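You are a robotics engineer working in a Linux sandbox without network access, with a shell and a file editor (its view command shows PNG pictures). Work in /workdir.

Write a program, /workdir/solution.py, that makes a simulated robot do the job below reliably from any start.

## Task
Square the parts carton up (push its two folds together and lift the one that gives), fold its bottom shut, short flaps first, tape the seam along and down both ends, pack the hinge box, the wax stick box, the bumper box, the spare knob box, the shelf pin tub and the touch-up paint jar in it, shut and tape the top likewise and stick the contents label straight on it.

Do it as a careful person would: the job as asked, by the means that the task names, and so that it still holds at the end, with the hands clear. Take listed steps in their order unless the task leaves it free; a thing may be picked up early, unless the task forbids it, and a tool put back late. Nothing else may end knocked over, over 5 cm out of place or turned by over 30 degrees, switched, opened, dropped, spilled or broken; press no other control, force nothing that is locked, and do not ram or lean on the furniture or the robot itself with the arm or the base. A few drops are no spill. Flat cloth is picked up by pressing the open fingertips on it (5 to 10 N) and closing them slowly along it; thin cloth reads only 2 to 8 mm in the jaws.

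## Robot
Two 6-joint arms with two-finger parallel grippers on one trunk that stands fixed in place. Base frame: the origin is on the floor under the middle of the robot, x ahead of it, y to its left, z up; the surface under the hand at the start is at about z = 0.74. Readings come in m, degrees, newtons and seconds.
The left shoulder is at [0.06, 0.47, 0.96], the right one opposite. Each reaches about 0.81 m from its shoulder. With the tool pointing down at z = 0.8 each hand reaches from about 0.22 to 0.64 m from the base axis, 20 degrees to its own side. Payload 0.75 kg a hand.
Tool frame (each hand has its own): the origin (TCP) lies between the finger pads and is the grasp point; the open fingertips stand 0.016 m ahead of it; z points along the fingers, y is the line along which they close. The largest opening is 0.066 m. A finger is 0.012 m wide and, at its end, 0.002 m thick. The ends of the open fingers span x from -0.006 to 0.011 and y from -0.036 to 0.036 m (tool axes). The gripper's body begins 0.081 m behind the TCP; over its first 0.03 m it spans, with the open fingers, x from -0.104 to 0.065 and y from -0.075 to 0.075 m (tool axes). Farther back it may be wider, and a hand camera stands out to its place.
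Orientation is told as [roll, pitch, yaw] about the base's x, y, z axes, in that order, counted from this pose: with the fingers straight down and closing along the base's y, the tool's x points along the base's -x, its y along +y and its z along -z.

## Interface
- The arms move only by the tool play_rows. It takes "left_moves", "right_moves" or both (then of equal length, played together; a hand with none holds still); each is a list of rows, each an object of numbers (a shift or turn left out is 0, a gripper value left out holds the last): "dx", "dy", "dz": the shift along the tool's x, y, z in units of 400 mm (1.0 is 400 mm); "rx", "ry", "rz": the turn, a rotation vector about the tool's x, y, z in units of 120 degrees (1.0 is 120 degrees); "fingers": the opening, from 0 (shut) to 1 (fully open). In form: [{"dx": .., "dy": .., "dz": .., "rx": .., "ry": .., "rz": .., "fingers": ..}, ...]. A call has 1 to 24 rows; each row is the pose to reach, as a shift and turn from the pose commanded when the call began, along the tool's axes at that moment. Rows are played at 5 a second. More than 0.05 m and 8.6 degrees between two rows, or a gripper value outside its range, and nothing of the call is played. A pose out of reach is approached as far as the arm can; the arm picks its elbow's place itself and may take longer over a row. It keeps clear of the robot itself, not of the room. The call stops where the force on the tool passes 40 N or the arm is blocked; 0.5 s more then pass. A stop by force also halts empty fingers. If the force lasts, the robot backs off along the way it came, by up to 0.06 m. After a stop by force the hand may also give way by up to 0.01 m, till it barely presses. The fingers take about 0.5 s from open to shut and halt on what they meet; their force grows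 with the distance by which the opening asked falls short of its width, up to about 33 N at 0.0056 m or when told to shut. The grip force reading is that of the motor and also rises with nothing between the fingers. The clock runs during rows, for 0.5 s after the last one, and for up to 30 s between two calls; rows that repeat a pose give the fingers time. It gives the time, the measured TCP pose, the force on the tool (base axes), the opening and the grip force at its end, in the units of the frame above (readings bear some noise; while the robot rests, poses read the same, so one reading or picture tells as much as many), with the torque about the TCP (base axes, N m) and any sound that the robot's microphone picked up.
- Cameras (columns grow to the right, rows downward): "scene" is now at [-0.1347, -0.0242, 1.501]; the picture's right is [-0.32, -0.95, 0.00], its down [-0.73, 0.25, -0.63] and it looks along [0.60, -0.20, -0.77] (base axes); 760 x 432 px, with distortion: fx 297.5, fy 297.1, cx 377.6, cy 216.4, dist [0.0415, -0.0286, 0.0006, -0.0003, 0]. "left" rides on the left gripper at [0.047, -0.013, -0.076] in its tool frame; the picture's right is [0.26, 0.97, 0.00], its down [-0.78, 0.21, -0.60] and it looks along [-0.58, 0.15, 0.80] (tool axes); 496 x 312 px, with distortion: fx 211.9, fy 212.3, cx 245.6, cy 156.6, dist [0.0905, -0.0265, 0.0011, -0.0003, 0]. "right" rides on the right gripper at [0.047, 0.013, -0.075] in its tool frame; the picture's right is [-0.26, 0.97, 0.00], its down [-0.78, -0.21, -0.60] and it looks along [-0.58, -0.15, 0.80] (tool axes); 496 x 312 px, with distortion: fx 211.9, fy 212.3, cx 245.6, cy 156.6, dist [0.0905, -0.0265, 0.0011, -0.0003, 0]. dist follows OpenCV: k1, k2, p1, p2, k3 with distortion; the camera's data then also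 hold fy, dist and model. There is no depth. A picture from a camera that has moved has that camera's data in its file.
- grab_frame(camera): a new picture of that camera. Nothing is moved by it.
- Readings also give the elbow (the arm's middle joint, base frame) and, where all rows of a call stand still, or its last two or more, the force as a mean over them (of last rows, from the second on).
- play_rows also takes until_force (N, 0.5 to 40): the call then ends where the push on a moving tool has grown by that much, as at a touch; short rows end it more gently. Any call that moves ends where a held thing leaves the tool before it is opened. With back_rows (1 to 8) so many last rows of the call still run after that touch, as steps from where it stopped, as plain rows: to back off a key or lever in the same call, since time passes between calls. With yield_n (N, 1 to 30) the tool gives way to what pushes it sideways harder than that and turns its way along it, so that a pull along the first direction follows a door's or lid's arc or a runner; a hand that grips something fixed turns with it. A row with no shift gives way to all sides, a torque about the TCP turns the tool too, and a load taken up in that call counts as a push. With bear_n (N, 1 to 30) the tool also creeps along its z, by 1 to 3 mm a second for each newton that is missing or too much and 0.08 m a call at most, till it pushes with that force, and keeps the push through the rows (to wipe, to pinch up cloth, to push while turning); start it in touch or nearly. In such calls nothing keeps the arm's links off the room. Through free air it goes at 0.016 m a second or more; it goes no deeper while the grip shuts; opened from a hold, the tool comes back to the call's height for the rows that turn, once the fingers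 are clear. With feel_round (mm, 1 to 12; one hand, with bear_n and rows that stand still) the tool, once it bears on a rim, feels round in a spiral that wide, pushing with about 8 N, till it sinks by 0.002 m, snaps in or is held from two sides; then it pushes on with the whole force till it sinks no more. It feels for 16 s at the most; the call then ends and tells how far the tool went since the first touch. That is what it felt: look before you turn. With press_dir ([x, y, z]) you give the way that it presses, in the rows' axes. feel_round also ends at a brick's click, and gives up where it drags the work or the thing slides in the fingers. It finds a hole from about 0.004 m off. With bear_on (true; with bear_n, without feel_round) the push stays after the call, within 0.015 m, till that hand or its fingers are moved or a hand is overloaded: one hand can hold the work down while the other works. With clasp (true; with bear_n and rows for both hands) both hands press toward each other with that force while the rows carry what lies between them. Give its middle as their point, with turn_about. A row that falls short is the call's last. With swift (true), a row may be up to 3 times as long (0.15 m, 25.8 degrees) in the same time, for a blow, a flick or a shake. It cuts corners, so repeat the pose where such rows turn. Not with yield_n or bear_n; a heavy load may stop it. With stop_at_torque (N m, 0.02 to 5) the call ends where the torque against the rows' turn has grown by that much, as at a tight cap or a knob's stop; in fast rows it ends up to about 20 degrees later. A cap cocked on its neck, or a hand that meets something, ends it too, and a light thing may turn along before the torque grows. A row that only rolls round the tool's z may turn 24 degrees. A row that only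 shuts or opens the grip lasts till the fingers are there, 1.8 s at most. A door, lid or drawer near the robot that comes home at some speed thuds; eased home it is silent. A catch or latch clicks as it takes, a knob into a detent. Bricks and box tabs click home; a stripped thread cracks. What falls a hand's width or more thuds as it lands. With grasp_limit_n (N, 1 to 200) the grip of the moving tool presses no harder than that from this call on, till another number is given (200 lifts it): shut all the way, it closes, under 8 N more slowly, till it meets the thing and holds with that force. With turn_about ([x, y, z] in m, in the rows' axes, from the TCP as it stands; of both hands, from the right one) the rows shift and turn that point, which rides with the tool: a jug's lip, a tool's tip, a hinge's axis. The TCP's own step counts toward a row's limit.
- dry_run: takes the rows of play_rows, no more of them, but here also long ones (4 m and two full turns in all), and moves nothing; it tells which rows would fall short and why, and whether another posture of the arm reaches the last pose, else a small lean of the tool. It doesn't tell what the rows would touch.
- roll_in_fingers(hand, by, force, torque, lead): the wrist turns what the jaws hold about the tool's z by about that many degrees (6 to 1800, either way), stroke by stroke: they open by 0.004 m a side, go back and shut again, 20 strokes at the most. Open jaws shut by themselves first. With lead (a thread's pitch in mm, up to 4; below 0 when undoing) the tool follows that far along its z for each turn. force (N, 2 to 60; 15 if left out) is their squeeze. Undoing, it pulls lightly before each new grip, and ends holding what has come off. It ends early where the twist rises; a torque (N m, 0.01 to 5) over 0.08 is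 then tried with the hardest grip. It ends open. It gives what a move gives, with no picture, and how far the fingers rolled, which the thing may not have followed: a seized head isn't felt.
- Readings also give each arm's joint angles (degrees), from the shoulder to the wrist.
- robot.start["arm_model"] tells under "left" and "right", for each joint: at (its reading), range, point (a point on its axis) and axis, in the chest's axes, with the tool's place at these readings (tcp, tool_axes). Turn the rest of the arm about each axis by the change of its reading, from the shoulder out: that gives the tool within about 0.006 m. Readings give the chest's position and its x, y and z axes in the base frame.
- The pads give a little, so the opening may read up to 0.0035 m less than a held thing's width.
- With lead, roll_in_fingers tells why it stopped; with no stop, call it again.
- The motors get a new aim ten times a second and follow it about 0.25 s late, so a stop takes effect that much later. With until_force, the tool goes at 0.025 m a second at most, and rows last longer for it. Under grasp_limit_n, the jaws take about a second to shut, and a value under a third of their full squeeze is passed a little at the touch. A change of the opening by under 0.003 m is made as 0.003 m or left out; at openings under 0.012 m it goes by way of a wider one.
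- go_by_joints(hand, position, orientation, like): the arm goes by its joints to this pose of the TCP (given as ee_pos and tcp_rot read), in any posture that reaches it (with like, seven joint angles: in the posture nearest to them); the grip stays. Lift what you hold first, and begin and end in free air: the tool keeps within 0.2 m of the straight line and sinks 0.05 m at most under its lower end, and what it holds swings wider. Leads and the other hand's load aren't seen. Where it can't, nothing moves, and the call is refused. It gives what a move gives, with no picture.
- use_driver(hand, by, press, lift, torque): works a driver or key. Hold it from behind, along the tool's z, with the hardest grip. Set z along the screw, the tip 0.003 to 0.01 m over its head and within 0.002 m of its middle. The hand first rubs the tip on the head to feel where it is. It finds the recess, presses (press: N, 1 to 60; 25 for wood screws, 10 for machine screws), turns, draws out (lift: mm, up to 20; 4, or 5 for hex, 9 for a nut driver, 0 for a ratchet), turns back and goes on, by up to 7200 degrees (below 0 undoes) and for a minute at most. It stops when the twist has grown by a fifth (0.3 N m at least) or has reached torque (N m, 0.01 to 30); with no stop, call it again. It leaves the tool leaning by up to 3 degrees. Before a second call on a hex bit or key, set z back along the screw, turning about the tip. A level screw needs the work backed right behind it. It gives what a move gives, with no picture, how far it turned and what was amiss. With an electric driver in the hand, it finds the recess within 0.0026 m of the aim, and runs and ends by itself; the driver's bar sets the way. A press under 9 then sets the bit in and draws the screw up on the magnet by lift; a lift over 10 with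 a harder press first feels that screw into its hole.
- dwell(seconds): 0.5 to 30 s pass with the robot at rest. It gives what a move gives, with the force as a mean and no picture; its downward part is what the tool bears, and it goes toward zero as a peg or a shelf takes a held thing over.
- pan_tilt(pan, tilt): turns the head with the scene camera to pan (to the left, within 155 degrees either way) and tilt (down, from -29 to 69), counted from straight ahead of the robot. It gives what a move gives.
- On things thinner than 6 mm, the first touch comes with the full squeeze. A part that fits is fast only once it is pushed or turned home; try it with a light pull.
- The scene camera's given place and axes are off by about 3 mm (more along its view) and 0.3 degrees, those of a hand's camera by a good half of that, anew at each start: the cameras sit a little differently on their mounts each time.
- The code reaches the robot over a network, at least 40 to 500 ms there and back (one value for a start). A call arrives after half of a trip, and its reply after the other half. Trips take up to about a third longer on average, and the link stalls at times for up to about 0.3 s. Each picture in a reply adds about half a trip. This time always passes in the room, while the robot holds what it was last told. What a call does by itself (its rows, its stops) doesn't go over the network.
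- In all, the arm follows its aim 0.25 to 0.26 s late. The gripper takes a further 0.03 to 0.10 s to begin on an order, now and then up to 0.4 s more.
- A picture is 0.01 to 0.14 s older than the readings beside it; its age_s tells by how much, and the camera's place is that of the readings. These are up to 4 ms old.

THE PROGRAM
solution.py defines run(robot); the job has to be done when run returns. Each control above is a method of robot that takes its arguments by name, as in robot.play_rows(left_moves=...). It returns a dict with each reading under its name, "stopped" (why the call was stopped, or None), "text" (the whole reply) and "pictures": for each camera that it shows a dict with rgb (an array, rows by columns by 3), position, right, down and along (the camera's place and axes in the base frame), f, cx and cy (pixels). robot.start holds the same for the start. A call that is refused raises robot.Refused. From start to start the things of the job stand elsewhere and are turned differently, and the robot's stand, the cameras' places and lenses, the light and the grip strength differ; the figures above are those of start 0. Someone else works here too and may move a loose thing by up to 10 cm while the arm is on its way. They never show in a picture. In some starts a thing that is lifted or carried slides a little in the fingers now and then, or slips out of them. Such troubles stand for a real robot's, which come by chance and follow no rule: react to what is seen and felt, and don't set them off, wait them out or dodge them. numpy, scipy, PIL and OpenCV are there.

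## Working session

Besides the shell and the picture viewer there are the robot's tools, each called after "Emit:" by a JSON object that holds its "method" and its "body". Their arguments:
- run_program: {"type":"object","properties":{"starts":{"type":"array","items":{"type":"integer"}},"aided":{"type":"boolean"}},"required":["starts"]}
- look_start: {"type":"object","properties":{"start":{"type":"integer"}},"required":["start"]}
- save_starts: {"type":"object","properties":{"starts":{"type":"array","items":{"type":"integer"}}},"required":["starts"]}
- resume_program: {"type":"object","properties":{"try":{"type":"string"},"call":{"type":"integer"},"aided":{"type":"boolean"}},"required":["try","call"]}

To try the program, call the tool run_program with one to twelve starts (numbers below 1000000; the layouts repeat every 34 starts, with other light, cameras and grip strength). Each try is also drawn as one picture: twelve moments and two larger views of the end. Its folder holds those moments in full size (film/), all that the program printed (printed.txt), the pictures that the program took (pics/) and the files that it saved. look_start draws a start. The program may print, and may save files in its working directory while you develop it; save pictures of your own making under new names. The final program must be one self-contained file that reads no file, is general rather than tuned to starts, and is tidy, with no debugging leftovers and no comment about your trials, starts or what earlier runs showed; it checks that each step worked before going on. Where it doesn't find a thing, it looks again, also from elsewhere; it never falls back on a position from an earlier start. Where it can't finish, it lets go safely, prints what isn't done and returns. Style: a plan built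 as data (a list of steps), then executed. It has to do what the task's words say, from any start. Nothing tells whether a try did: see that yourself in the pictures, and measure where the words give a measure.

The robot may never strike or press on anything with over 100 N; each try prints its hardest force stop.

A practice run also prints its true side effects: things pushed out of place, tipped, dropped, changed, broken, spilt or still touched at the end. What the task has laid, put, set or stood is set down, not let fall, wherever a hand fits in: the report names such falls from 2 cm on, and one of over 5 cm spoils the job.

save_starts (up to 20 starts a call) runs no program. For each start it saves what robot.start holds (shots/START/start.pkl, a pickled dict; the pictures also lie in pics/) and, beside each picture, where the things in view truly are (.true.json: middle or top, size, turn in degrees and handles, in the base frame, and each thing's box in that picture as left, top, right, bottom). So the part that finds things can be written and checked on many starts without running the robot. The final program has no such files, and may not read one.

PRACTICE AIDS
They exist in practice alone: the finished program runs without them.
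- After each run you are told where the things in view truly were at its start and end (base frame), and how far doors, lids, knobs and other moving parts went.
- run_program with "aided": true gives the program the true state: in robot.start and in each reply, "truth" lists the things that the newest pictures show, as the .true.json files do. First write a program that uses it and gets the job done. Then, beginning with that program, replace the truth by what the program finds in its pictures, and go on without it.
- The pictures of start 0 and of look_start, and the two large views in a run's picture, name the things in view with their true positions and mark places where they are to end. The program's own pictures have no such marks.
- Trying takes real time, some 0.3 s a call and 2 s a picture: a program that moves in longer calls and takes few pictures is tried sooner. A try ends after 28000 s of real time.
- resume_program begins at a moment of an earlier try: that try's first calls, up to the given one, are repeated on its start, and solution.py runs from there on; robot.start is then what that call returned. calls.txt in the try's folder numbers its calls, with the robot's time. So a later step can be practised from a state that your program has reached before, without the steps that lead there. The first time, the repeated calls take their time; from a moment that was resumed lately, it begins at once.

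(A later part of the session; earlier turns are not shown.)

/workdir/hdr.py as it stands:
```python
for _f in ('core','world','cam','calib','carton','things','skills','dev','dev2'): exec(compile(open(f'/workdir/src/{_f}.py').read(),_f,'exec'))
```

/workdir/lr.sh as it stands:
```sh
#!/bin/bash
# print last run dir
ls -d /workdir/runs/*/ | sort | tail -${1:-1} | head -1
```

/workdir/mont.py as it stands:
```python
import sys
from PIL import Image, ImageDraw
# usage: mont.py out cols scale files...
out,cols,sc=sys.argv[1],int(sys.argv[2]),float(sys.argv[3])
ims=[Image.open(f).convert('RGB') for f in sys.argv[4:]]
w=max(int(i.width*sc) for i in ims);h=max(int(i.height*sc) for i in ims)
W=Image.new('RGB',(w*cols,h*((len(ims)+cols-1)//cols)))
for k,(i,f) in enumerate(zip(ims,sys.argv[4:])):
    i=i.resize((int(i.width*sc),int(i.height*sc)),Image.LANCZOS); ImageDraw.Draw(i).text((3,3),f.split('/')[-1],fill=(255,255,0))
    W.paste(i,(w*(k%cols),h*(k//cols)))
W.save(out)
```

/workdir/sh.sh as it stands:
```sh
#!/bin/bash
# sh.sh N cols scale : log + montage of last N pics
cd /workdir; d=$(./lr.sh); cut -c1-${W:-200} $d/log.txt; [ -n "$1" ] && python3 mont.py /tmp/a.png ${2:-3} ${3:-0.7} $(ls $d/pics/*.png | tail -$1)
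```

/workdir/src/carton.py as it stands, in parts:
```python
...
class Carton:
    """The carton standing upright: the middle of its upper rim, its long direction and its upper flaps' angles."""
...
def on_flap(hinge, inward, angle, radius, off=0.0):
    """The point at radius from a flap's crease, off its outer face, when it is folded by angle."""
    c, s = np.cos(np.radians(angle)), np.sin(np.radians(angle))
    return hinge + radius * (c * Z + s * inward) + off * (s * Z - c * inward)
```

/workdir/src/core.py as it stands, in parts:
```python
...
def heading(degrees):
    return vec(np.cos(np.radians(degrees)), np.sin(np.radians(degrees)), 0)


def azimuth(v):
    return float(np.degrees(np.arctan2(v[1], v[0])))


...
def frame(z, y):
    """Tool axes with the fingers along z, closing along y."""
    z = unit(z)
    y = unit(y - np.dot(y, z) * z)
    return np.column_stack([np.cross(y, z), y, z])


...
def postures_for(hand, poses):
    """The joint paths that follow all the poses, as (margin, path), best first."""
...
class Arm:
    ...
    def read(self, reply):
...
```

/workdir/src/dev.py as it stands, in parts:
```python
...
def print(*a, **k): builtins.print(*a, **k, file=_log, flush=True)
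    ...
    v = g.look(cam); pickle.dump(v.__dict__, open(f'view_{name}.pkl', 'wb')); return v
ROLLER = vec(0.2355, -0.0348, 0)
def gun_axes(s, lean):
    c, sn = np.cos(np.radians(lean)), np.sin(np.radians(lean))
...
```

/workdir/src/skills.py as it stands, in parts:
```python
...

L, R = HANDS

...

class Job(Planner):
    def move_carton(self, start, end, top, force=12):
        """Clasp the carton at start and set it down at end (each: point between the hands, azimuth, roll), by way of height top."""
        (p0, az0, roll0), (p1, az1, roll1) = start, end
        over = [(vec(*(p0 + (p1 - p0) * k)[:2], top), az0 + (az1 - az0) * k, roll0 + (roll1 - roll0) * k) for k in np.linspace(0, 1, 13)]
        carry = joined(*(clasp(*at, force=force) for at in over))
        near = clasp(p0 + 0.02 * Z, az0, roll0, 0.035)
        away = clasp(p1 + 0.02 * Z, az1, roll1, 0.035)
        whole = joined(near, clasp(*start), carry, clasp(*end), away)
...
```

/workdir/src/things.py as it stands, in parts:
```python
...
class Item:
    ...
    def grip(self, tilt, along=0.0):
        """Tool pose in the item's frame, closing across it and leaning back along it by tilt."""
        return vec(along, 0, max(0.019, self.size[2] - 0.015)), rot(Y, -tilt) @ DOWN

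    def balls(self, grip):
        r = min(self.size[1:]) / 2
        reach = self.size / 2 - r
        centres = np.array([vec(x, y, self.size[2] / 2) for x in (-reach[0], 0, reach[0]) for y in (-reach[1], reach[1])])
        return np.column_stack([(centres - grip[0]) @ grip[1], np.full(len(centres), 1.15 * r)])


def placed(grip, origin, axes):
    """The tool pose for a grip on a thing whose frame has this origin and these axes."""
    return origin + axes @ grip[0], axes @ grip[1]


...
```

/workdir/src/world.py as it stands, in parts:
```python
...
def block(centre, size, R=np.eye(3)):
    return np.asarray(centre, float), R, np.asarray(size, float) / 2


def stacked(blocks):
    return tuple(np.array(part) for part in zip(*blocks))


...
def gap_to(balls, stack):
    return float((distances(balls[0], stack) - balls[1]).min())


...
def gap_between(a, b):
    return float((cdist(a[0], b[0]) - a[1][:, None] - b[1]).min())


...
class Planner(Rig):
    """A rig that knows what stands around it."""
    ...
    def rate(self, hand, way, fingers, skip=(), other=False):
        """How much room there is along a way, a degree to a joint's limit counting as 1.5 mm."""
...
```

```bash
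cd /workdir; W=200 ./sh.sh 2 2 1 | cut -c1-170 | sed 's/dq\[[^]]*\]//'
```

```text
   box c[0.352 0.005 0.792] u[ 0.15 -0.99 -0.  ] a[0. 0. 1.] th89 n8 res2.6
wax stick box (0.032514547723767835, 1.0)
#145 pick l p[0.415 0.407 0.758] e[-0. -0. -1.]  F[ 1.  0. -4.] o0.0522
  pick wax stick box 0.0311
#151 above l p[0.348 0.049 0.816] e[-1. -0. -0.]  F[-4.  6. -2.] o0.0311
#152 low l p[0.349 0.049 0.775] e[ 1.  0. -1.]  F[ 1. -1. -2.] o0.0311
#152 low l p[0.349 0.049 0.775] e[ 1.  0. -1.]  F[ 1. -1. -2.] o0.0311
#153 slid l p[0.347 0.063 0.77 ] e[ 0.  2. -5.]  F[ 2. -2. -3.] o0.0311
#154 at l p[0.347 0.062 0.766] e[1. 1. 1.]  F[-4.  8.  0.] o0.0311
#154 at l p[0.347 0.062 0.766] e[1. 1. 1.]  F[-4.  8.  0.] o0.0311
   wax stick box: u-75 a-2 z19 yaw1 tilt2
   wax stick box: u-75 a-2 z18 yaw1 tilt0
bumper box (0.02861776835972092, -359.0)
#169 pick l p[0.342 0.31  0.759] e[ 0. -0. -0.]  F[-1.  2. -1.] o0.0599
  pick bumper box 0.0381
   >> 180 ['stopped in row 3 (left hand): the force on the tool passed its limit at 44 N (the readings are from after the stop); the commanded pose is now the mea']
#180 above l p[ 0.366 -0.061  0.876] e[0. 0. 0.]  F[ 4. -4.  4.] o0.0381
   >> 181 ['stopped in row 8 (left hand): the force on the tool passed its limit at 40 N (the readings are from after the stop); the commanded pose is now the mea']
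#181 low l p[ 0.372 -0.064  0.878] e[-0.  0.  0.]  F[ 2. -2.  4.] o0.0381
#181 low l p[ 0.372 -0.064  0.878] e[-0.  0.  0.]  F[ 2. -2.  4.] o0.0381
#182 slid l p[ 0.357 -0.066  0.786] e[ 2. -1. 11.]  F[ 3. -4. -0.] o0.0381
#183 at l p[ 0.357 -0.066  0.777] e[ 2. -1. 11.]  F[ 1. -1.  0.] o0.0381
#184 at l p[ 0.357 -0.066  0.773] e[ 1. -1.  6.]  F[-1.  2. -0.] o0.0381
   bumper box: u91 a-12 z23 yaw-1 tilt2
   bumper box: u91 a-12 z17 yaw-1 tilt0
hinge box (0.026224274145391503, 180.0)
#199 pick l p[0.463 0.217 0.768] e[-1. -1.  3.]  F[-8.  5.  0.] o0.0644
  pick hinge box 0.0433
#210 above l p[ 0.322 -0.001  0.826] e[ 2.  0. -0.]  F[  9. -11.  -3.] o0.0433
#211 low l p[ 0.322 -0.001  0.791] e[2. 0. 6.]  F[-7. 10. -1.] o0.0433
#213 low l p[ 0.321 -0.002  0.786] e[ 1. -0.  1.]  F[-8. 10. -2.] o0.0433
#214 slid l p[ 0.322 -0.002  0.787] e[2. 0. 2.]  F[-8.  9.  0.] o0.0433
#215 at l p[ 0.322 -0.002  0.782] e[2. 0. 6.]  F[ 3. -1.  5.] o0.0433
#216 at l p[ 0.322 -0.003  0.781] e[ 2. -2.  5.]  F[0. 1. 5.] o0.0433
   hinge box: u-6 a-39 z33 yaw0 tilt19
   hinge box: u-3 a-42 z26 yaw3 tilt4
touch-up paint jar (0.056550638722668065, 60)
#231 pick l p[0.446 0.31  0.765] e[-0.  0. -2.]  F[-2.  1. -1.] o0.0614
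  pick touch-up paint jar 0.0385
#241 above l p[0.381 0.032 0.829] e[ 1. -0.  1.]  F[-3.  5. -0.] o0.0385
#242 low l p[0.382 0.031 0.79 ] e[ 2. -1.  4.]  F[-3.  4.  2.] o0.0385
#244 low l p[0.382 0.031 0.79 ] e[ 2. -1.  4.]  F[ 5. -7.  6.] o0.0385
#245 slid l p[0.382 0.031 0.79 ] e[ 2. -1.  5.]  F[ 1. -1.  7.] o0.0385
#246 at l p[0.383 0.03  0.79 ] e[ 3. -3. 14.]  F[-4.  9. 10.] o0.0385
#247 at l p[0.384 0.026 0.791] e[ 4. -6. 14.]  F[-0.  0. 16.] o0.0385
   touch-up paint jar: u-16 a31 z46 yaw13 tilt21
   touch-up paint jar: u-13 a36 z27 yaw37 tilt7
shelf pin tub (0.04225566095173383, -120)
#260 pick l p[0.456 0.498 0.76 ] e[-0. -1.  1.]  F[-4. -0. -0.] o0.0607
  pick shelf pin tub 0.0381
#268 above l p[ 0.393 -0.031  0.82 ] e[ 1.  2. -1.]  F[-2.  3. -2.] o0.0381
#269 low l p[ 0.393 -0.031  0.778] e[ 1.  1. -2.]  F[-5.  8.  0.] o0.0381
#270 low l p[ 0.394 -0.033  0.78 ] e[ 2.  0. -0.]  F[ 5. -8. -2.] o0.0381
#271 slid l p[ 0.392 -0.015  0.772] e[ 2.  2. -6.]  F[ 3. -5. -5.] o0.0381
#272 at l p[ 0.393 -0.016  0.771] e[3. 1. 1.]  F[ 4. -7. -2.] o0.0381
#273 at l p[ 0.391 -0.017  0.771] e[1. 0. 1.]  F[ 2. -3. -1.] o0.0381
   shelf pin tub: u23 a32 z27 yaw-44 tilt19
   shelf pin tub: u26 a35 z20 yaw-34 tilt0
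spare knob box (0.018210280149246406, 0.0)
#286 pick l p[0.354 0.497 0.763] e[-1. -2. -2.]  F[-4. -2. -2.] o0.0622
  pick spare knob box 0.0411
   >> 289 ['heard: thud', 'stopped in row 8 (left hand): the held thing left the tool; the commanded pose is now the measured one']
SLIP something slipped out of the left hand
spare knob box (0.058807704158439035, 109.0)
#296 pick l p[0.418 0.37  0.763] e[-0.  1. -2.]  F[-2.  0. -3.] o0.0618
  pick spare knob box 0.0411
   >> 298 ['stopped in row 5 (left hand): the held thing left the tool; the commanded pose is now the measured one']
SLIP something slipped out of the left hand
spare knob box (0.056138701102285235, 113.0)
#304 pick l p[0.409 0.378 0.764] e[-1. -0. -1.]  F[-1.  1. -2.] o0.0622
  pick spare knob box 0.0411
#311 above l p[ 0.321 -0.001  0.867] e[1. 1. 0.]  F[ 6. -8. -0.] o0.0411
#312 low l p[0.321 0.    0.824] e[ 1.  2. -1.]  F[-4.  4. -1.] o0.0411
#313 low l p[ 0.321 -0.002  0.825] e[ 1.  0. -1.]  F[-1.  2. -3.] o0.0411
#314 slid l p[ 0.322 -0.002  0.824] e[ 2.  0. -0.]  F[ 3. -3. -1.] o0.0411
#315 at l p[ 0.322 -0.002  0.817] e[2. 0. 2.]  F[-7. 10. -0.] o0.0411
#315 at l p[ 0.322 -0.002  0.817] e[2. 0. 2.]  F[-7. 10. -0.] o0.0411
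   spare knob box: u-4 a-38 z75 yaw-1 tilt161
   spare knob box: u-5 a-40 z66 yaw3 tilt177
   box c[ 0.351 -0.008  0.792] u[ 0.2  -0.98  0.  ] a[-0.  0.  1.] th89 n3 res0.3
hinge box: u-16 a-48 z26 yaw7 tilt3
wax stick box: u-80 a-4 z18 yaw2 tilt0
bumper box: u78 a-12 z17 yaw-4 tilt0
spare knob box: u-20 a-35 z66 yaw0 tilt177
shelf pin tub: u15 a37 z20 yaw-37 tilt0
touch-up paint jar: u-29 a41 z27 yaw36 tilt8
KEEP call 325 time 1109.7 []
```

View /tmp/a.png

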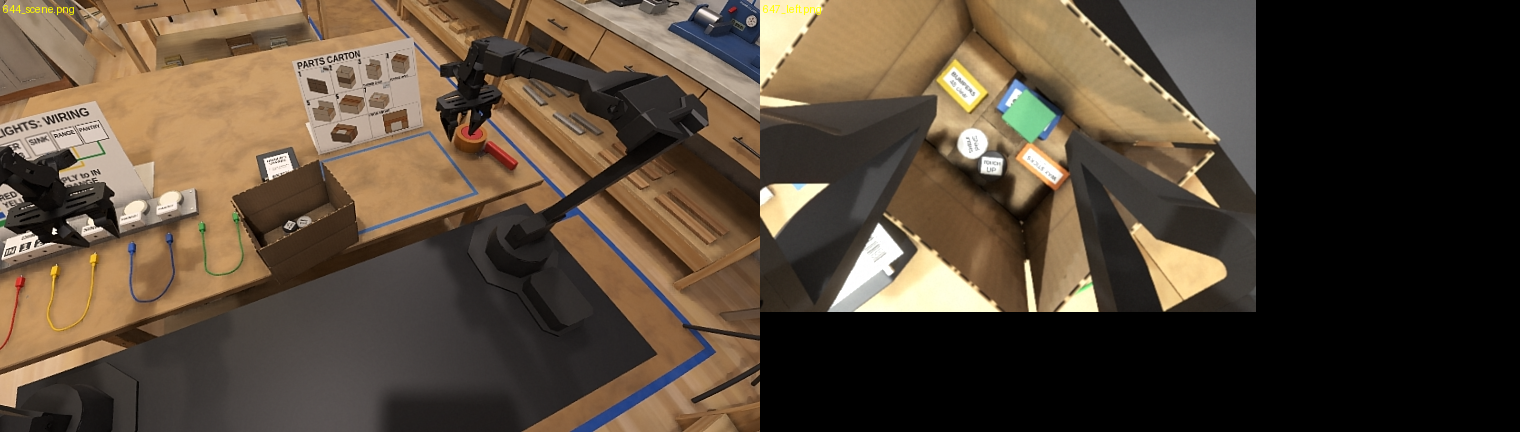

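```bash
cd /workdir
grep -n "1109.7" runs/067_start0/calls.txt; for r in 044 045 053 054; do echo "#### $r"; tail -n +2 runs/${r}_start0/solution.py; done
```

```text
575:575 1109.7 s dwell
#### 044
exec(open('/workdir/src/steps0.py').read()); exec(open('/workdir/src/steps1.py').read())
def run(robot):
    g,_=resumed(robot)
    K=true_carton(g)
    R={h:aim(azimuth(K.hinge('short',s)[1]),60,0) for h,s in ((L_,-1),(R_,1))}
    def way(a,b,M=1): return {h:flap_way(K,'short',s,R[h],np.linspace(a,b,int(abs(a-b)/12)+2),lambda a:np.interp(a,[60,110],[.068,.05]),lambda a:M*np.interp(a,[-3,15,45,90],[0,.3,.35,.12])) for h,s in ((L_,-1),(R_,1))}
    w=way(-18,140)
    for h in HANDS: g.make_ready(h,w[h],0); g.settle(h)
    at=-18
    for top,back,t in ((125,55,0.5),(125,55,10),(125,55,30),(125,55,30),(135,55,30)):
        g.trace(way(at,top),step=0.015); show(g,L_,f'to {top}'); show(g,R_); carton(g); watch(g,1,t)
        g.trace(way(top,back,0),step=0.015); carton(g,'released'); watch(g,1,3)
        at=back
    watch(g,2,20)
    g.look('scene'); keep(g)
#### 045
exec(open('/workdir/src/steps0.py').read()); exec(open('/workdir/src/steps1.py').read())
def long_try(g,K):
    R={L_:aim(-100,52,180),R_:aim(35,60,180)}
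    def way(a,b,M=1): return {h:flap_way(K,'long',s,R[h],np.linspace(a,b,int(abs(a-b)/12)+2),lambda a:0.066,lambda a:M*np.interp(a,[-3,15,45,90],[0,.4,.45,.3]),-0.04) for h,s in ((L_,1),(R_,-1))}
    w=way(-20,85)
    for h in (R_,L_): g.make_ready(h,w[h],0); g.settle(h)
    at=-20
    for top,back in ((15,15),(25,25),(35,35),(45,45),(65,65),(86,30)):
        g.trace(way(at,top),step=0.015); show(g,L_,f'to {top}'); show(g,R_); carton(g)
        if top in (25,45,86): g.look('scene')
        if g.reply['time_s']>0 and g.fresh['front bottom flap']['now']<top-20: g.trace(way(top,-20,0)); carton(g); return False
        if top>80: watch(g,2,5)
        if back!=top: g.trace(way(top,back,0),step=0.015); carton(g,'released'); watch(g,1,3)
        at=back
    return True
def run(robot):
    g,_=resumed(robot)
    K=true_carton(g,(84,0))
    g.trace({h:[(g.target(h)[0]+0.05*Z,g.target(h)[1])] for h in HANDS})
    if long_try(g,K) and g.reply['time_s']>0: return keep(g)
    K=true_carton(g,(84,0))
    R={h:aim(azimuth(K.hinge('short',s)[1]),74,0) for h,s in ((L_,-1),(R_,1))}
    def way(a,b,M=1): return {h:flap_way(K,'short',s,R[h],np.linspace(a,b,int(abs(a-b)/12)+2),lambda a:.05,lambda a:M*.12) for h,s in ((L_,-1),(R_,1))}
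    w=way(60,150)
    for h in HANDS: g.make_ready(h,[(w[h][0][0]+0.06*Z,R[h])]+w[h],0); g.settle(h)
    for a,b in ((60,130),(130,140),(140,150)):
        g.trace(way(a,b),step=0.015); show(g,L_,f'to {b}'); show(g,R_); carton(g)
    watch(g,1,12); g.trace(way(150,60,0),step=0.015); carton(g)
    g.trace({h:[(g.target(h)[0]+0.05*Z,g.target(h)[1])] for h in HANDS}); keep(g)
    long_try(g,true_carton(g,(88,0))); keep(g)
#### 053
exec(open('/workdir/src/steps0.py').read()); exec(open('/workdir/src/steps1.py').read())
def run(robot):
    g,ex=resumed(robot); grip=ex['grip']; a=g.arm[R_]; a.point=grip[1].T@(ROLLER-grip[0]); a.load=(4.3,a.load[1])
    K=true_carton(g,(90,90)); s=-K.along
    def to(a,h,l,f=(0,0),say=True,step=.01,settle=False):
        g.trace({R_:[(*gun_tool(grip,K.at(a,0,h),s,l),f[0]*s-f[1]*Z)]},step=step)
        if settle: g.settle(R_)
        if say: print(g.n,(a,h,l,f),gun_true(g,K,grip))
    to(.16,-.055,-66,step=.03,say=False); to(.14,-.055,-66,settle=True); to(.134,-.055,-66,(5,0)); to(.134,-.008,-66,(5,0))
    to(.145,.02,-40,say=False); to(.108,.025,0,settle=True); to(.108,.012,0,(0,6)); to(.03,.012,5,(0,6))
    p,R=g.target(L_); g.trace({L_:[(p+.01*Z,R)]},step=.005); g.go(L_,p+.03*Z+.02*s); carton(g)
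    side_hold(g,K,12,-.068,.055); g.look('scene'); K=true_carton(g,(90,90))
    to(-.108,.012,10,(0,6)); g.look('scene')
    to(-.115,.025,25,say=False); to(-.15,.015,60,say=False); to(-.148,-.014,75,settle=True); to(-.134,-.014,75,(-5,0)); carton(g)
    to(-.134,-.03,75,(-5,0)); to(-.134,-.06,75,(-5,0)); carton(g); g.look('scene'); keep(g,grip=grip)
    for l in (60,50,42,34,26): to(-.135-max(0,46-l)*.0004,-.06,l,(-3,0))
    to(-.17,-.06,40); to(-.21,-.05,60); to(-.25,-.04,60); carton(g); g.look('scene')
    keep(g,grip=grip)
    p,R=g.target(L_); g.go(L_,p+.03*Z-.03*R[:,2]); g.make_ready(R_,[gun_tool(grip,vec(.45,-.5,1.0),s,0)]); g.view_from(L_,K.at(-.24,.03,.08),K.at(-.12,0,-.02)); g.look('scene')
#### 054
exec(open('/workdir/src/steps0.py').read()); exec(open('/workdir/src/steps1.py').read())
def run(robot):
    g,ex=resumed(robot); grip=ex['grip']; a=g.arm[R_]; a.point=grip[1].T@(ROLLER-grip[0])
    K=true_carton(g,(90,90)); s=-K.along
    def to(a,h,l,f=(0,0),c=0,step=.02):
        g.trace({R_:[(*gun_tool(grip,K.at(a,c,h),s,l),f[0]*s-f[1]*Z)]},step=step); print(g.n,(a,h,l,f),gun_true(g,K,grip))
    to(-.155,-.06,70); to(-.16,-.03,50); to(-.16,0,35); to(-.16,.03,20); to(-.16,.06,10)
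    p,R=g.target(L_); g.go(L_,p+.03*Z-.03*R[:,2])
    G=rot(Z,10); P=vec(.405,-.714,.769)+G@grip[0]; R=G@grip[1]
    g.things['feeder']=[block((.616,.005,.777),(.14,.12,.076))]
    g.make_ready(R_,[(P+.1*Z,R),(P,R)]); g.look('scene'); gun_state(g,grip); g.settle(R_); g.go(R_,P+.02*Z); g.settle(R_); g.go(R_,P,step=.01); a.load=NO_LOAD; a.point=np.zeros(3); g.go(R_,P); g.grip(R_,.62); g.held[R_]=None; g.go(R_,P+.1*Z); g.look('scene'); print(g.fresh.get('red tape gun'))
    g.view_from(R_,K.at(.26,-.08,.02),K.at(.12,0,-.04))
    g.view_from(L_,K.at(-.26,.03,.05),K.at(-.12,0,-.04))
    g.view_from(L_,vec(.46,.1,.92),vec(.56,0,.81))
    g.view_from(L_,vec(.52,.14,.88),vec(.55,0,.81))
    keep(g)
```

```bash
cd /workdir; ls cache | head -50 | tr '\n' ' '; python3 - <<'E'
import pickle,glob,numpy as np
np.set_printoptions(precision=3,suppress=True)
for f in glob.glob('cache/cal*.pkl'):
    d=pickle.load(open(f,'rb')); print(f,{h:np.degrees(v) for h,v in d['offset'].items()},d['fix'],d['mark'])
E
grep -n "def \|^[A-Z_]* =" src/skills.py
```

```text
cal0.pkl dry.pkl st0_-1.0.pkl st0_1071.2.pkl st0_1109.7.pkl st0_152.6.pkl st0_177.2.pkl st0_177.6.pkl st0_194.4.pkl st0_194.9.pkl st0_196.1.pkl st0_196.3.pkl st0_223.3.pkl st0_224.5.pkl st0_230.5.pkl st0_235.4.pkl st0_240.7.pkl st0_244.3.pkl st0_257.7.pkl st0_262.6.pkl st0_263.2.pkl st0_270.4.pkl st0_290.2.pkl st0_290.4.pkl st0_318.4.pkl st0_337.7.pkl st0_348.5.pkl st0_400.8.pkl st0_494.8.pkl st0_546.9.pkl st0_606.0.pkl st0_607.7.pkl st0_624.5.pkl st0_635.2.pkl st0_641.9.pkl st0_643.3.pkl st0_649.1.pkl st0_664.9.pkl st0_673.0.pkl st0_681.1.pkl st0_732.4.pkl st0_757.0.pkl st0_757.3.pkl st0_763.4.pkl st0_786.2.pkl st0_787.1.pkl st0_799.2.pkl st0_807.9.pkl st0_814.9.pkl st0_822.7.pkl cache/cal0.pkl {'left': array([-0.104, -0.016,  0.58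 , -0.539, -3.167, -3.348]), 'right': array([-0.429, -0.388,  0.505,  1.082, -1.831, -0.543])} {'left': array([ 1.214, -0.33 , -7.22 , -0.068, -0.033, -0.019]), 'right': array([ 0.737, -0.466,  5.697, -0.046,  0.063,  0.027]), 'scene': array([ 1.275, -2.863,  3.716,  0.065,  0.149,  0.058])} [ 0.483 -0.345]
8:def joined(*ways):
13:def clasp(point, az, roll, gap=0.0, force=0.0):
25:    def move_carton(self, start, end, top, force=12):
46:    def pick(self, hand, item, yaw, grip):
62:    def release(self, hand, item):
66:    def set_down(self, hand, item, grip):
76:    def pack_pose(self, item, grip, along, across, level):
```

```bash
cd /workdir; cat >> src/things.py <<'E'


ROLLER = vec(0.2355, -0.0348, 0)
GUN_GRIP = (vec(0.06, 0, -0.005), aim(0, 90, 180))
GUN_BALLS = np.array([(x, 0, 0, 0.018) for x in np.linspace(-0.05, 0.08, 6)]
                     + [(*(vec(0.1326, 0.0264, 0) + 0.026 * heading(a)), 0.031) for a in range(0, 360, 60)]
                     + [(0.2376, -0.0348, z, 0.0125) for z in (-0.016, 0, 0.016)] + [(0.2, -0.02, 0, 0.02)])


def in_tool(balls, grip):
    return np.column_stack([(balls[:, :3] - grip[0]) @ grip[1], balls[:, 3]])


class Gun:
    """The tape gun lying on its side: the middle of its handle and the direction from there toward the roller."""

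    def __init__(self, handle, yaw):
        self.handle, self.yaw, self.axes = vec(*handle[:2], TABLE + 0.029), yaw, rot(Z, yaw)

    def blocks(self):
        return [block(self.handle + self.axes @ centre, size, self.axes)
                for centre, size in ((vec(0.01, 0, 0), (0.14, 0.02, 0.036)), (vec(0.165, 0.017, 0), (0.17, 0.125, 0.058)))]
E
cat > src/ways.py <<'E'


# ---------------------------------------------------------------- the hands' ways, given the things' places

L, R = HANDS


def joined(*ways):
    """Ways for both hands, one after the other."""
    return {hand: sum((way[hand] for way in ways), []) for hand in HANDS}


def clasp(point, az, roll, gap=0.0, force=0.0):
    """Both hands on the carton's end walls: the left one is a pivot, the right one's two fingertips turn it."""
    u = heading(az)
    up, lean = rot(u, roll) @ Z, np.radians(6 * np.cos(np.radians(roll)))
    z = -np.cos(lean) * u - np.sin(lean) * up
    left, right = aim(az, 7), frame(z, np.cross(z, up))
    reach = (LENGTH / 2 + BOARD + 0.001 + gap) * u
    return {L: [(*tip(point - reach + 0.004 * left[:, 0], left), force * u)],
            R: [(*tip(point + reach - 0.002 * right[:, 0], right), -force * u)]}


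def flap_ways(K, kind, first, last, effort=1.0):
    """Both hands' shut fingertips push a pair of flaps from one angle to another, against each other."""
    az, ways = azimuth(K.along), {}
    if kind == "short":
        hands = {L: (-1, aim(az - K.shear, 60)), R: (1, aim(az - K.shear + 180, 60))}
        radii, moments, shift = [0.068, 0.05], [0, 0.3, 0.35, 0.12], 0.0
    else:
        hands = {L: (1, aim(az - 44, 52, 180)), R: (-1, aim(az + 91, 60, 180))}
        radii, moments, shift = [0.066, 0.066], [0, 0.4, 0.45, 0.3], -0.04
    for hand, (side, axes) in hands.items():
        hinge, inward = K.hinge(kind, side)
        ways[hand] = []
        for angle in np.linspace(first, last, int(abs(last - first) / 12) + 2):
            radius, moment = np.interp(angle, [60, 110], radii), np.interp(angle, [-3, 15, 45, 90], moments)
            point = on_flap(hinge + shift * K.along, inward, angle, radius, 0.006)
            ways[hand].append((*tip(point, axes), on_flap(0, inward, angle, 0, -effort * moment / radius)))
    return ways


def hold_way(K):
    """The left hand's open fingertips press one long flap each."""
    axes = aim(azimuth(K.along), 50)
    return [(*tip(K.at(-0.07, 0, up), axes), -force * Z) for up, force in ((0.085, 0), (0.05, 0), (0.03, 3), (0.004, 14))]


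def side_hold_way(K):
    """The left hand holds the carton down beside the seam."""
    axes = aim(azimuth(K.along) - 62, 45)
    return [(*tip(K.at(-0.068, across, up), axes), -force * Z) for across, up, force in ((0.075, 0.04, 0), (0.055, 0.015, 0), (0.055, 0.004, 12))]


def gun_pose(K, grip, along, up, lean, twist=0.0, push=(0, 0)):
    """The tool pose that puts the roller over the seam; the gun leans forward by lean and pushes along and down."""
    c, s = np.cos(np.radians(lean)), np.sin(np.radians(lean))
    x, y = s * K.along - c * Z, c * K.along + s * Z
    axes = rot(K.along, -twist) @ np.column_stack([x, y, np.cross(x, y)])
    return (*placed(grip, K.at(along, 0, up) - axes @ ROLLER, axes), push[0] * K.along - push[1] * Z)


def tape_ways(K, grip):
    """The roller's way in four parts: to the far wall, up it and on top, along the seam and down the near wall, away."""
    low = K.middle[2] < TABLE + 0.15
    tail, start, end, twist = (0.043, -60, 68, 18) if low else (0.055, -66, 75, 0)
    parts = ([(0.16, -tail + 0.01, start), (0.14, -tail, start)],
             [(0.134, -tail, start, 0, (-5, 0)), (0.134, -0.008, start, 0, (-5, 0)), (0.145, 0.02, -40), (0.108, 0.025, 0)],
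             [(0.108, 0.012, 0, 0, (0, 6)), (0.03, 0.012, 5, 0, (0, 6))],
             [(-0.108, 0.012, 10, 0, (0, 6)), (-0.115, 0.025, 25), (-0.15, 0.015, 58, twist / 2), (-0.148, -0.014, end, twist)],
             [(-0.134, -0.014, end, twist, (5, 0)), (-0.134, -tail - 0.003, end, twist, (5, 0))],
             [(-0.155, -tail, end - 5, twist), (-0.16, -0.025, 50, twist / 2), (-0.16, 0, 35), (-0.16, 0.03, 20), (-0.16, 0.07, 10)])
    return [[gun_pose(K, grip, *point) for point in part] for part in parts]
E
python3 - <<'E'
s=open('/workdir/src/skills.py').read()
s=s[:s.index("L, R = HANDS")]+s[s.index("class Job"):]
open('/workdir/src/skills.py','w').write(s)
s=open('/workdir/src/dev.py').read().replace("ROLLER = vec(0.2355, -0.0348, 0)\n","")
open('/workdir/src/dev.py','w').write(s)
E
sed -i "s/'things','skills'/'things','ways','skills'/" hdr.py
cat > /tmp/w/s1.py <<'E'
import pickle
for _f in ('core','world','cam','carton','things','ways'): exec(open(f'/workdir/src/{_f}.py').read())
np.set_printoptions(precision=3,suppress=True,linewidth=170)
class Rb: start=pickle.load(open('/workdir/shots/0/start.pkl','rb'))
g=Planner(Rb); cal=pickle.load(open('/workdir/cache/cal0.pkl','rb'))
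for h in HANDS: g.arm[h].offset=cal['offset'][h]
def rates(K):
    o=[]
    for kind,a,b in (('short',-18,140),('long',-20,86)):
        w=flap_ways(K,kind,a,b); o+=[g.rate(h,w[h],0) for h in HANDS]
    o+=[g.rate(L,hold_way(K),1),g.rate(L,side_hold_way(K),1)]
    g.held[R]=in_tool(GUN_BALLS,GUN_GRIP); T=tape_ways(K,GUN_GRIP)
    o+=[g.rate(R,sum(T[:2],[]),.33,('bench',)),g.rate(R,sum(T[2:],[]),.33,('bench',))]; g.held[R]=None
    w=clasp(vec(*K.middle[:2],.82 if K.middle[2]<.9 else .85),azimuth(K.along),180,.02); o+=[g.rate(h,w[h],0) for h in HANDS]
    return np.round(np.array(o)*1000).astype(int)
if __name__=='__main__':
  print('short LR, long LR, hold, side, tape1, tape2, clasp LR')
  for z in (.927,.843):
    for c in ((.38,-.116),(.38,-.15),(.35,-.12),(.35,-.16),(.41,-.12)):
        for az in (-45,-56,-66,-76): print(z,c,az,rates(Carton((*c,z),heading(az))))
E
python3 /tmp/w/s1.py
```

```text
short LR, long LR, hold, side, tape1, tape2, clasp LR
0.927 (0.38, -0.116) -45 [   54    32    54    13    44    54    44    36    -8 -1000]
0.927 (0.38, -0.116) -56 [48 49 37 44 35 41 33 37 -1 16]
0.927 (0.38, -0.116) -66 [   48    62 -1000    57    35 -1000    36    22    25    28]
0.927 (0.38, -0.116) -76 [   53    69 -1000    67    42 -1000    31 -1000    47    38]
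0.927 (0.38, -0.15) -45 [   45    33    44     6    51    47    47    36    -8 -1000]
0.927 (0.38, -0.15) -56 [48 48  2 39 41 29 36 36 -1 16]
0.927 (0.38, -0.15) -66 [   49    60 -1000    53    40 -1000    32    33    25    28]
0.927 (0.38, -0.15) -76 [   46    70 -1000    62    46 -1000    31    15    44    37]
0.927 (0.35, -0.12) -45 [ 54  40  58  22  45  60  43  36 -30   7]
0.927 (0.35, -0.12) -56 [47 54 49 50 35 48 33 37 -2 23]
0.927 (0.35, -0.12) -66 [45 66  5 58 32 29 37 24  1 34]
0.927 (0.35, -0.12) -76 [   49    71 -1000    68    38 -1000    23 -1000    35    31]
0.927 (0.35, -0.16) -45 [ 45  40  47  14  53  51  50  36 -30   9]
0.927 (0.35, -0.16) -56 [49 52 28 46 42 38 35 35 -1 23]
0.927 (0.35, -0.16) -66 [   50    63 -1000    54    39 -1000    31    35     1    34]
0.927 (0.35, -0.16) -76 [   49    72 -1000    63    43 -1000    24    20    35    30]
0.927 (0.41, -0.12) -45 [   50    20    46     4    45    47    42    35    -1 -1000]
0.927 (0.41, -0.12) -56 [   51    42 -1000    35    38    25    34    36    19     7]
0.927 (0.41, -0.12) -66 [   52    57 -1000    56    39 -1000    34    23    47    22]
0.927 (0.41, -0.12) -76 [   50    66 -1000    65    48 -1000    38 -1000    44    34]
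0.843 (0.38, -0.116) -45 [   37    42    45    21    28    44    35    18   -31 -1000]
0.843 (0.38, -0.116) -56 [ 30  50  38  29  17  33  42  19 -14   9]
0.843 (0.38, -0.116) -66 [30 58 11 38 16 15 31 19 22 22]
0.843 (0.38, -0.116) -76 [   36    63 -1000    49    26 -1000    14 -1000    24    28]
0.843 (0.38, -0.15) -45 [   38    45    36    11    35    37    35    18   -31 -1000]
0.843 (0.38, -0.15) -56 [ 38  53  27  24  24  24  41  18 -14  10]
0.843 (0.38, -0.15) -66 [   37    61 -1000    33    22 -1000    31    22    22    22]
0.843 (0.38, -0.15) -76 [   39    64 -1000    44    30 -1000    15    13    24    28]
0.843 (0.35, -0.12) -45 [ 38  49  43  20  30  49  39  18 -38   1]
0.843 (0.35, -0.12) -56 [ 29  57  43  29  17  38  36  19 -32  16]
0.843 (0.35, -0.12) -66 [27 63 28 39 13 26 23 19 -8 27]
0.843 (0.35, -0.12) -76 [   32    59 -1000    50    21 -1000     4 -1000    24    26]
0.843 (0.35, -0.16) -45 [ 38  53  39  15  38  41  38  18 -38   3]
0.843 (0.35, -0.16) -56 [ 38  60  33  24  25  29  36  18 -32  17]
0.843 (0.35, -0.16) -66 [   35    64 -1000    33    20     9    24    19    -8    27]
0.843 (0.35, -0.16) -76 [   39    61 -1000    44    26 -1000     6    19    24    25]
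0.843 (0.41, -0.12) -45 [   40    34    38     8    29    37    30    18   -18 -1000]
0.843 (0.41, -0.12) -56 [34 44 26 28 19 24 40 19  1  0]
0.843 (0.41, -0.12) -66 [   35    52 -1000    37    21 -1000    37    19    24    16]
0.843 (0.41, -0.12) -76 [   41    59 -1000    47    32 -1000    23 -1000    24    27]
```

```bash
cd /workdir; cat > /tmp/w/s2.py <<'E'
__name__='x'; exec(open('/tmp/w/s1.py').read())
def path(h,w): return postures_for(h,w)[0][1]
for z in (.927,.843):
  for c,az in (((.38,-.12),-66),((.35,-.13),-70),((.37,-.16),-68)):
    K=Carton((*c,z),heading(az)); print(z,c,az)
    g.things['carton']=K.blocks()
    s=''
    for rel in (-20,-30,-40):
      for down,roll in ((40,180),(52,180),(40,0),(52,0)):
        ax=aim(az+rel,down,roll); hinge,inward=K.hinge('long',1)
        w=[tip(on_flap(hinge-.04*K.along,inward,a,.066,.006),ax) for a in (-20,0,30,60,86)]
        try: P=path(L,w); b=g.balls(L,P[2],0); cg=gap_to((b[0][8:],b[1][8:]),stacked(K.blocks()))
        except OutOfReach: cg=-1
        s+=f" {rel},{down},{roll}: {g.rate(L,w,0,('carton',))*1000:.0f}/{cg*1000:.0f}"
    print(' long',s); s=''
    T=tape_ways(K,GUN_GRIP); g.held[R]=in_tool(GUN_BALLS,GUN_GRIP)
    try: PR=path(R,sum(T[2:],[]))
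    except OutOfReach: continue
    for rel in (-42,-52,-62):
      for down in (30,45):
        ax=aim(az+rel,down); w=[tip(K.at(-.068,a,u),ax) for a,u in ((.075,.04),(.055,.004))]
        try: q=path(L,w)[-1]; gp=min(gap_between(g.balls(L,q,.066),g.balls(R,r,.022)) for r in PR)
        except OutOfReach: gp=-1
        s+=f" {rel},{down}: {g.rate(L,w,1,('carton',))*1000:.0f}/{gp*1000:.0f}"
    print(' side',s); g.held[R]=None
E
python3 /tmp/w/s2.py
```

```text
0.927 (0.38, -0.12) -66
 long  -20,40,180: 45/3 -20,52,180: 39/13 -20,40,0: 45/3 -20,52,0: 39/13 -30,40,180: 41/5 -30,52,180: 18/14 -30,40,0: 41/5 -30,52,0: 18/14 -40,40,180: 22/10 -40,52,180: -1000/-1000 -40,40,0: 22/10 -40,52,0: -1000/-1000
 side  -42,30: 45/4 -42,45: 44/4 -52,30: 34/9 -52,45: 32/5 -62,30: 9/12 -62,45: -1000/-1000
0.927 (0.35, -0.13) -70
 long  -20,40,180: 47/3 -20,52,180: 38/13 -20,40,0: 47/3 -20,52,0: 38/13 -30,40,180: 41/5 -30,52,180: 16/14 -30,40,0: 41/5 -30,52,0: 16/14 -40,40,180: 19/10 -40,52,180: -1000/-1000 -40,40,0: 19/10 -40,52,0: -1000/-1000
 side  -42,30: 44/4 -42,45: 44/-3 -52,30: 33/9 -52,45: 31/-3 -62,30: 3/3 -62,45: -1000/-1000
0.927 (0.37, -0.16) -68
 long  -20,40,180: 39/3 -20,52,180: -1000/-1000 -20,40,0: 39/3 -20,52,0: -1000/-1000 -30,40,180: 19/5 -30,52,180: -1000/-1000 -30,40,0: 19/5 -30,52,0: -1000/-1000 -40,40,180: -1000/-1000 -40,52,180: -1000/-1000 -40,40,0: -1000/-1000 -40,52,0: -1000/-1000
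 side  -42,30: 36/4 -42,45: 30/4 -52,30: 19/9 -52,45: -1000/-1000 -62,30: -1000/-1000 -62,45: -1000/-1000
0.843 (0.38, -0.12) -66
 long  -20,40,180: 35/3 -20,52,180: 38/13 -20,40,0: 35/3 -20,52,0: 38/13 -30,40,180: 36/5 -30,52,180: 31/14 -30,40,0: 36/5 -30,52,0: 31/14 -40,40,180: 25/10 -40,52,180: 19/15 -40,40,0: 25/10 -40,52,0: 19/15
 side  -42,30: 32/-11 -42,45: 36/-12 -52,30: 23/6 -52,45: 27/-0 -62,30: 10/-7 -62,45: 13/-16
0.843 (0.35, -0.13) -70
 long  -20,40,180: 37/3 -20,52,180: 38/13 -20,40,0: 37/3 -20,52,0: 38/13 -30,40,180: 35/5 -30,52,180: 30/14 -30,40,0: 35/5 -30,52,0: 30/14 -40,40,180: 24/10 -40,52,180: 18/15 -40,40,0: 24/10 -40,52,0: 18/15
 side  -42,30: 32/-11 -42,45: 35/-12 -52,30: 23/-0 -52,45: 27/-5 -62,30: 8/-15 -62,45: 12/-24
0.843 (0.37, -0.16) -68
 long  -20,40,180: 34/3 -20,52,180: 25/13 -20,40,0: 34/3 -20,52,0: 25/13 -30,40,180: 24/5 -30,52,180: 6/14 -30,40,0: 24/5 -30,52,0: 6/14 -40,40,180: 1/10 -40,52,180: -1000/-1000 -40,40,0: 1/10 -40,52,0: -1000/-1000
 side  -42,30: 24/-11 -42,45: 26/-12 -52,30: 13/1 -52,45: 12/-13 -62,30: -1000/-1000 -62,45: -1000/-1000
```

```bash
cd /workdir; cat > /tmp/w/s3.py <<'E'
__name__='x'; exec(open('/tmp/w/s1.py').read())
import itertools
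def path(h,w): return postures_for(h,w)[0][1]
ST=(((.38,-.12),-66),((.35,-.13),-70),((.37,-.15),-68))
g.held[R]=in_tool(GUN_BALLS,GUN_GRIP)
def way(K,end,tw): return [gun_pose(K,GUN_GRIP,*p) for p in [(0.03,.012,5),(-.108,.012,10),(-.115,.025,25),(-.15,.015,56,tw/3),(-.148,-.014,end,tw/2),(-.134,-.046,end,tw)]]
for end in (62,65,68):
    print(end,[[round(1000*g.rate(R,way(Carton((*c,.843),heading(az)),end,tw),.33,('bench',))) for c,az in ST] for tw in (0,5,10,15,20)])
res=[]
PR={(c,az):[g.balls(R,r,.022) for r in path(R,way(Carton((*c,.843),heading(az)),64,12))] for c,az in ST}
for at,rel,down,roll,op in itertools.product((-.068,-.04,-.01),(-35,-45,-55),(25,35,45),(0,90,-90),(0,)):
    o=[]
    for c,az in ST:
      for z in (.843,.927):
        K=Carton((*c,z),heading(az)); ax=aim(az+rel,down,roll); w=[tip(K.at(at,a,u),ax) for a,u in ((.08,.04),(.062,.004))]
        try: q=path(L,w)[-1]; gp=min(gap_between(g.balls(L,q,op),r) for r in PR[c,az]) if z<.9 else 1
        except OutOfReach: gp=-1
        o+=[g.rate(L,w,op),gp]
    res.append((round(min(o)*1000),at,rel,down,roll,round(min(o[::2])*1000),round(min(o[1::2])*1000)))
for r in sorted(res)[::-1][:10]: print(r)
E
python3 /tmp/w/s3.py
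```

```text
62 [[11, 11, 11], [20, 18, 20], [26, 24, 28], [27, 25, 33], [27, 25, 33]]
65 [[3, 3, 3], [12, 11, 12], [20, 17, 20], [24, 22, 28], [24, 23, 31]]
68 [[-4, -4, -4], [4, 3, 4], [12, 10, 12], [21, 16, 20], [22, 20, 28]]
(18, -0.068, -45, 25, -90, 21, 18)
(14, -0.068, -45, 35, -90, 24, 14)
(12, -0.068, -45, 25, 0, 21, 12)
(8, -0.068, -45, 35, 0, 24, 8)
(8, -0.068, -55, 25, 90, 8, 11)
(8, -0.068, -55, 25, 0, 8, 11)
(8, -0.068, -55, 25, -90, 8, 11)
(6, -0.04, -35, 25, -90, 23, 6)
(6, -0.068, -45, 45, 0, 25, 6)
(6, -0.068, -45, 45, -90, 25, 6)
```

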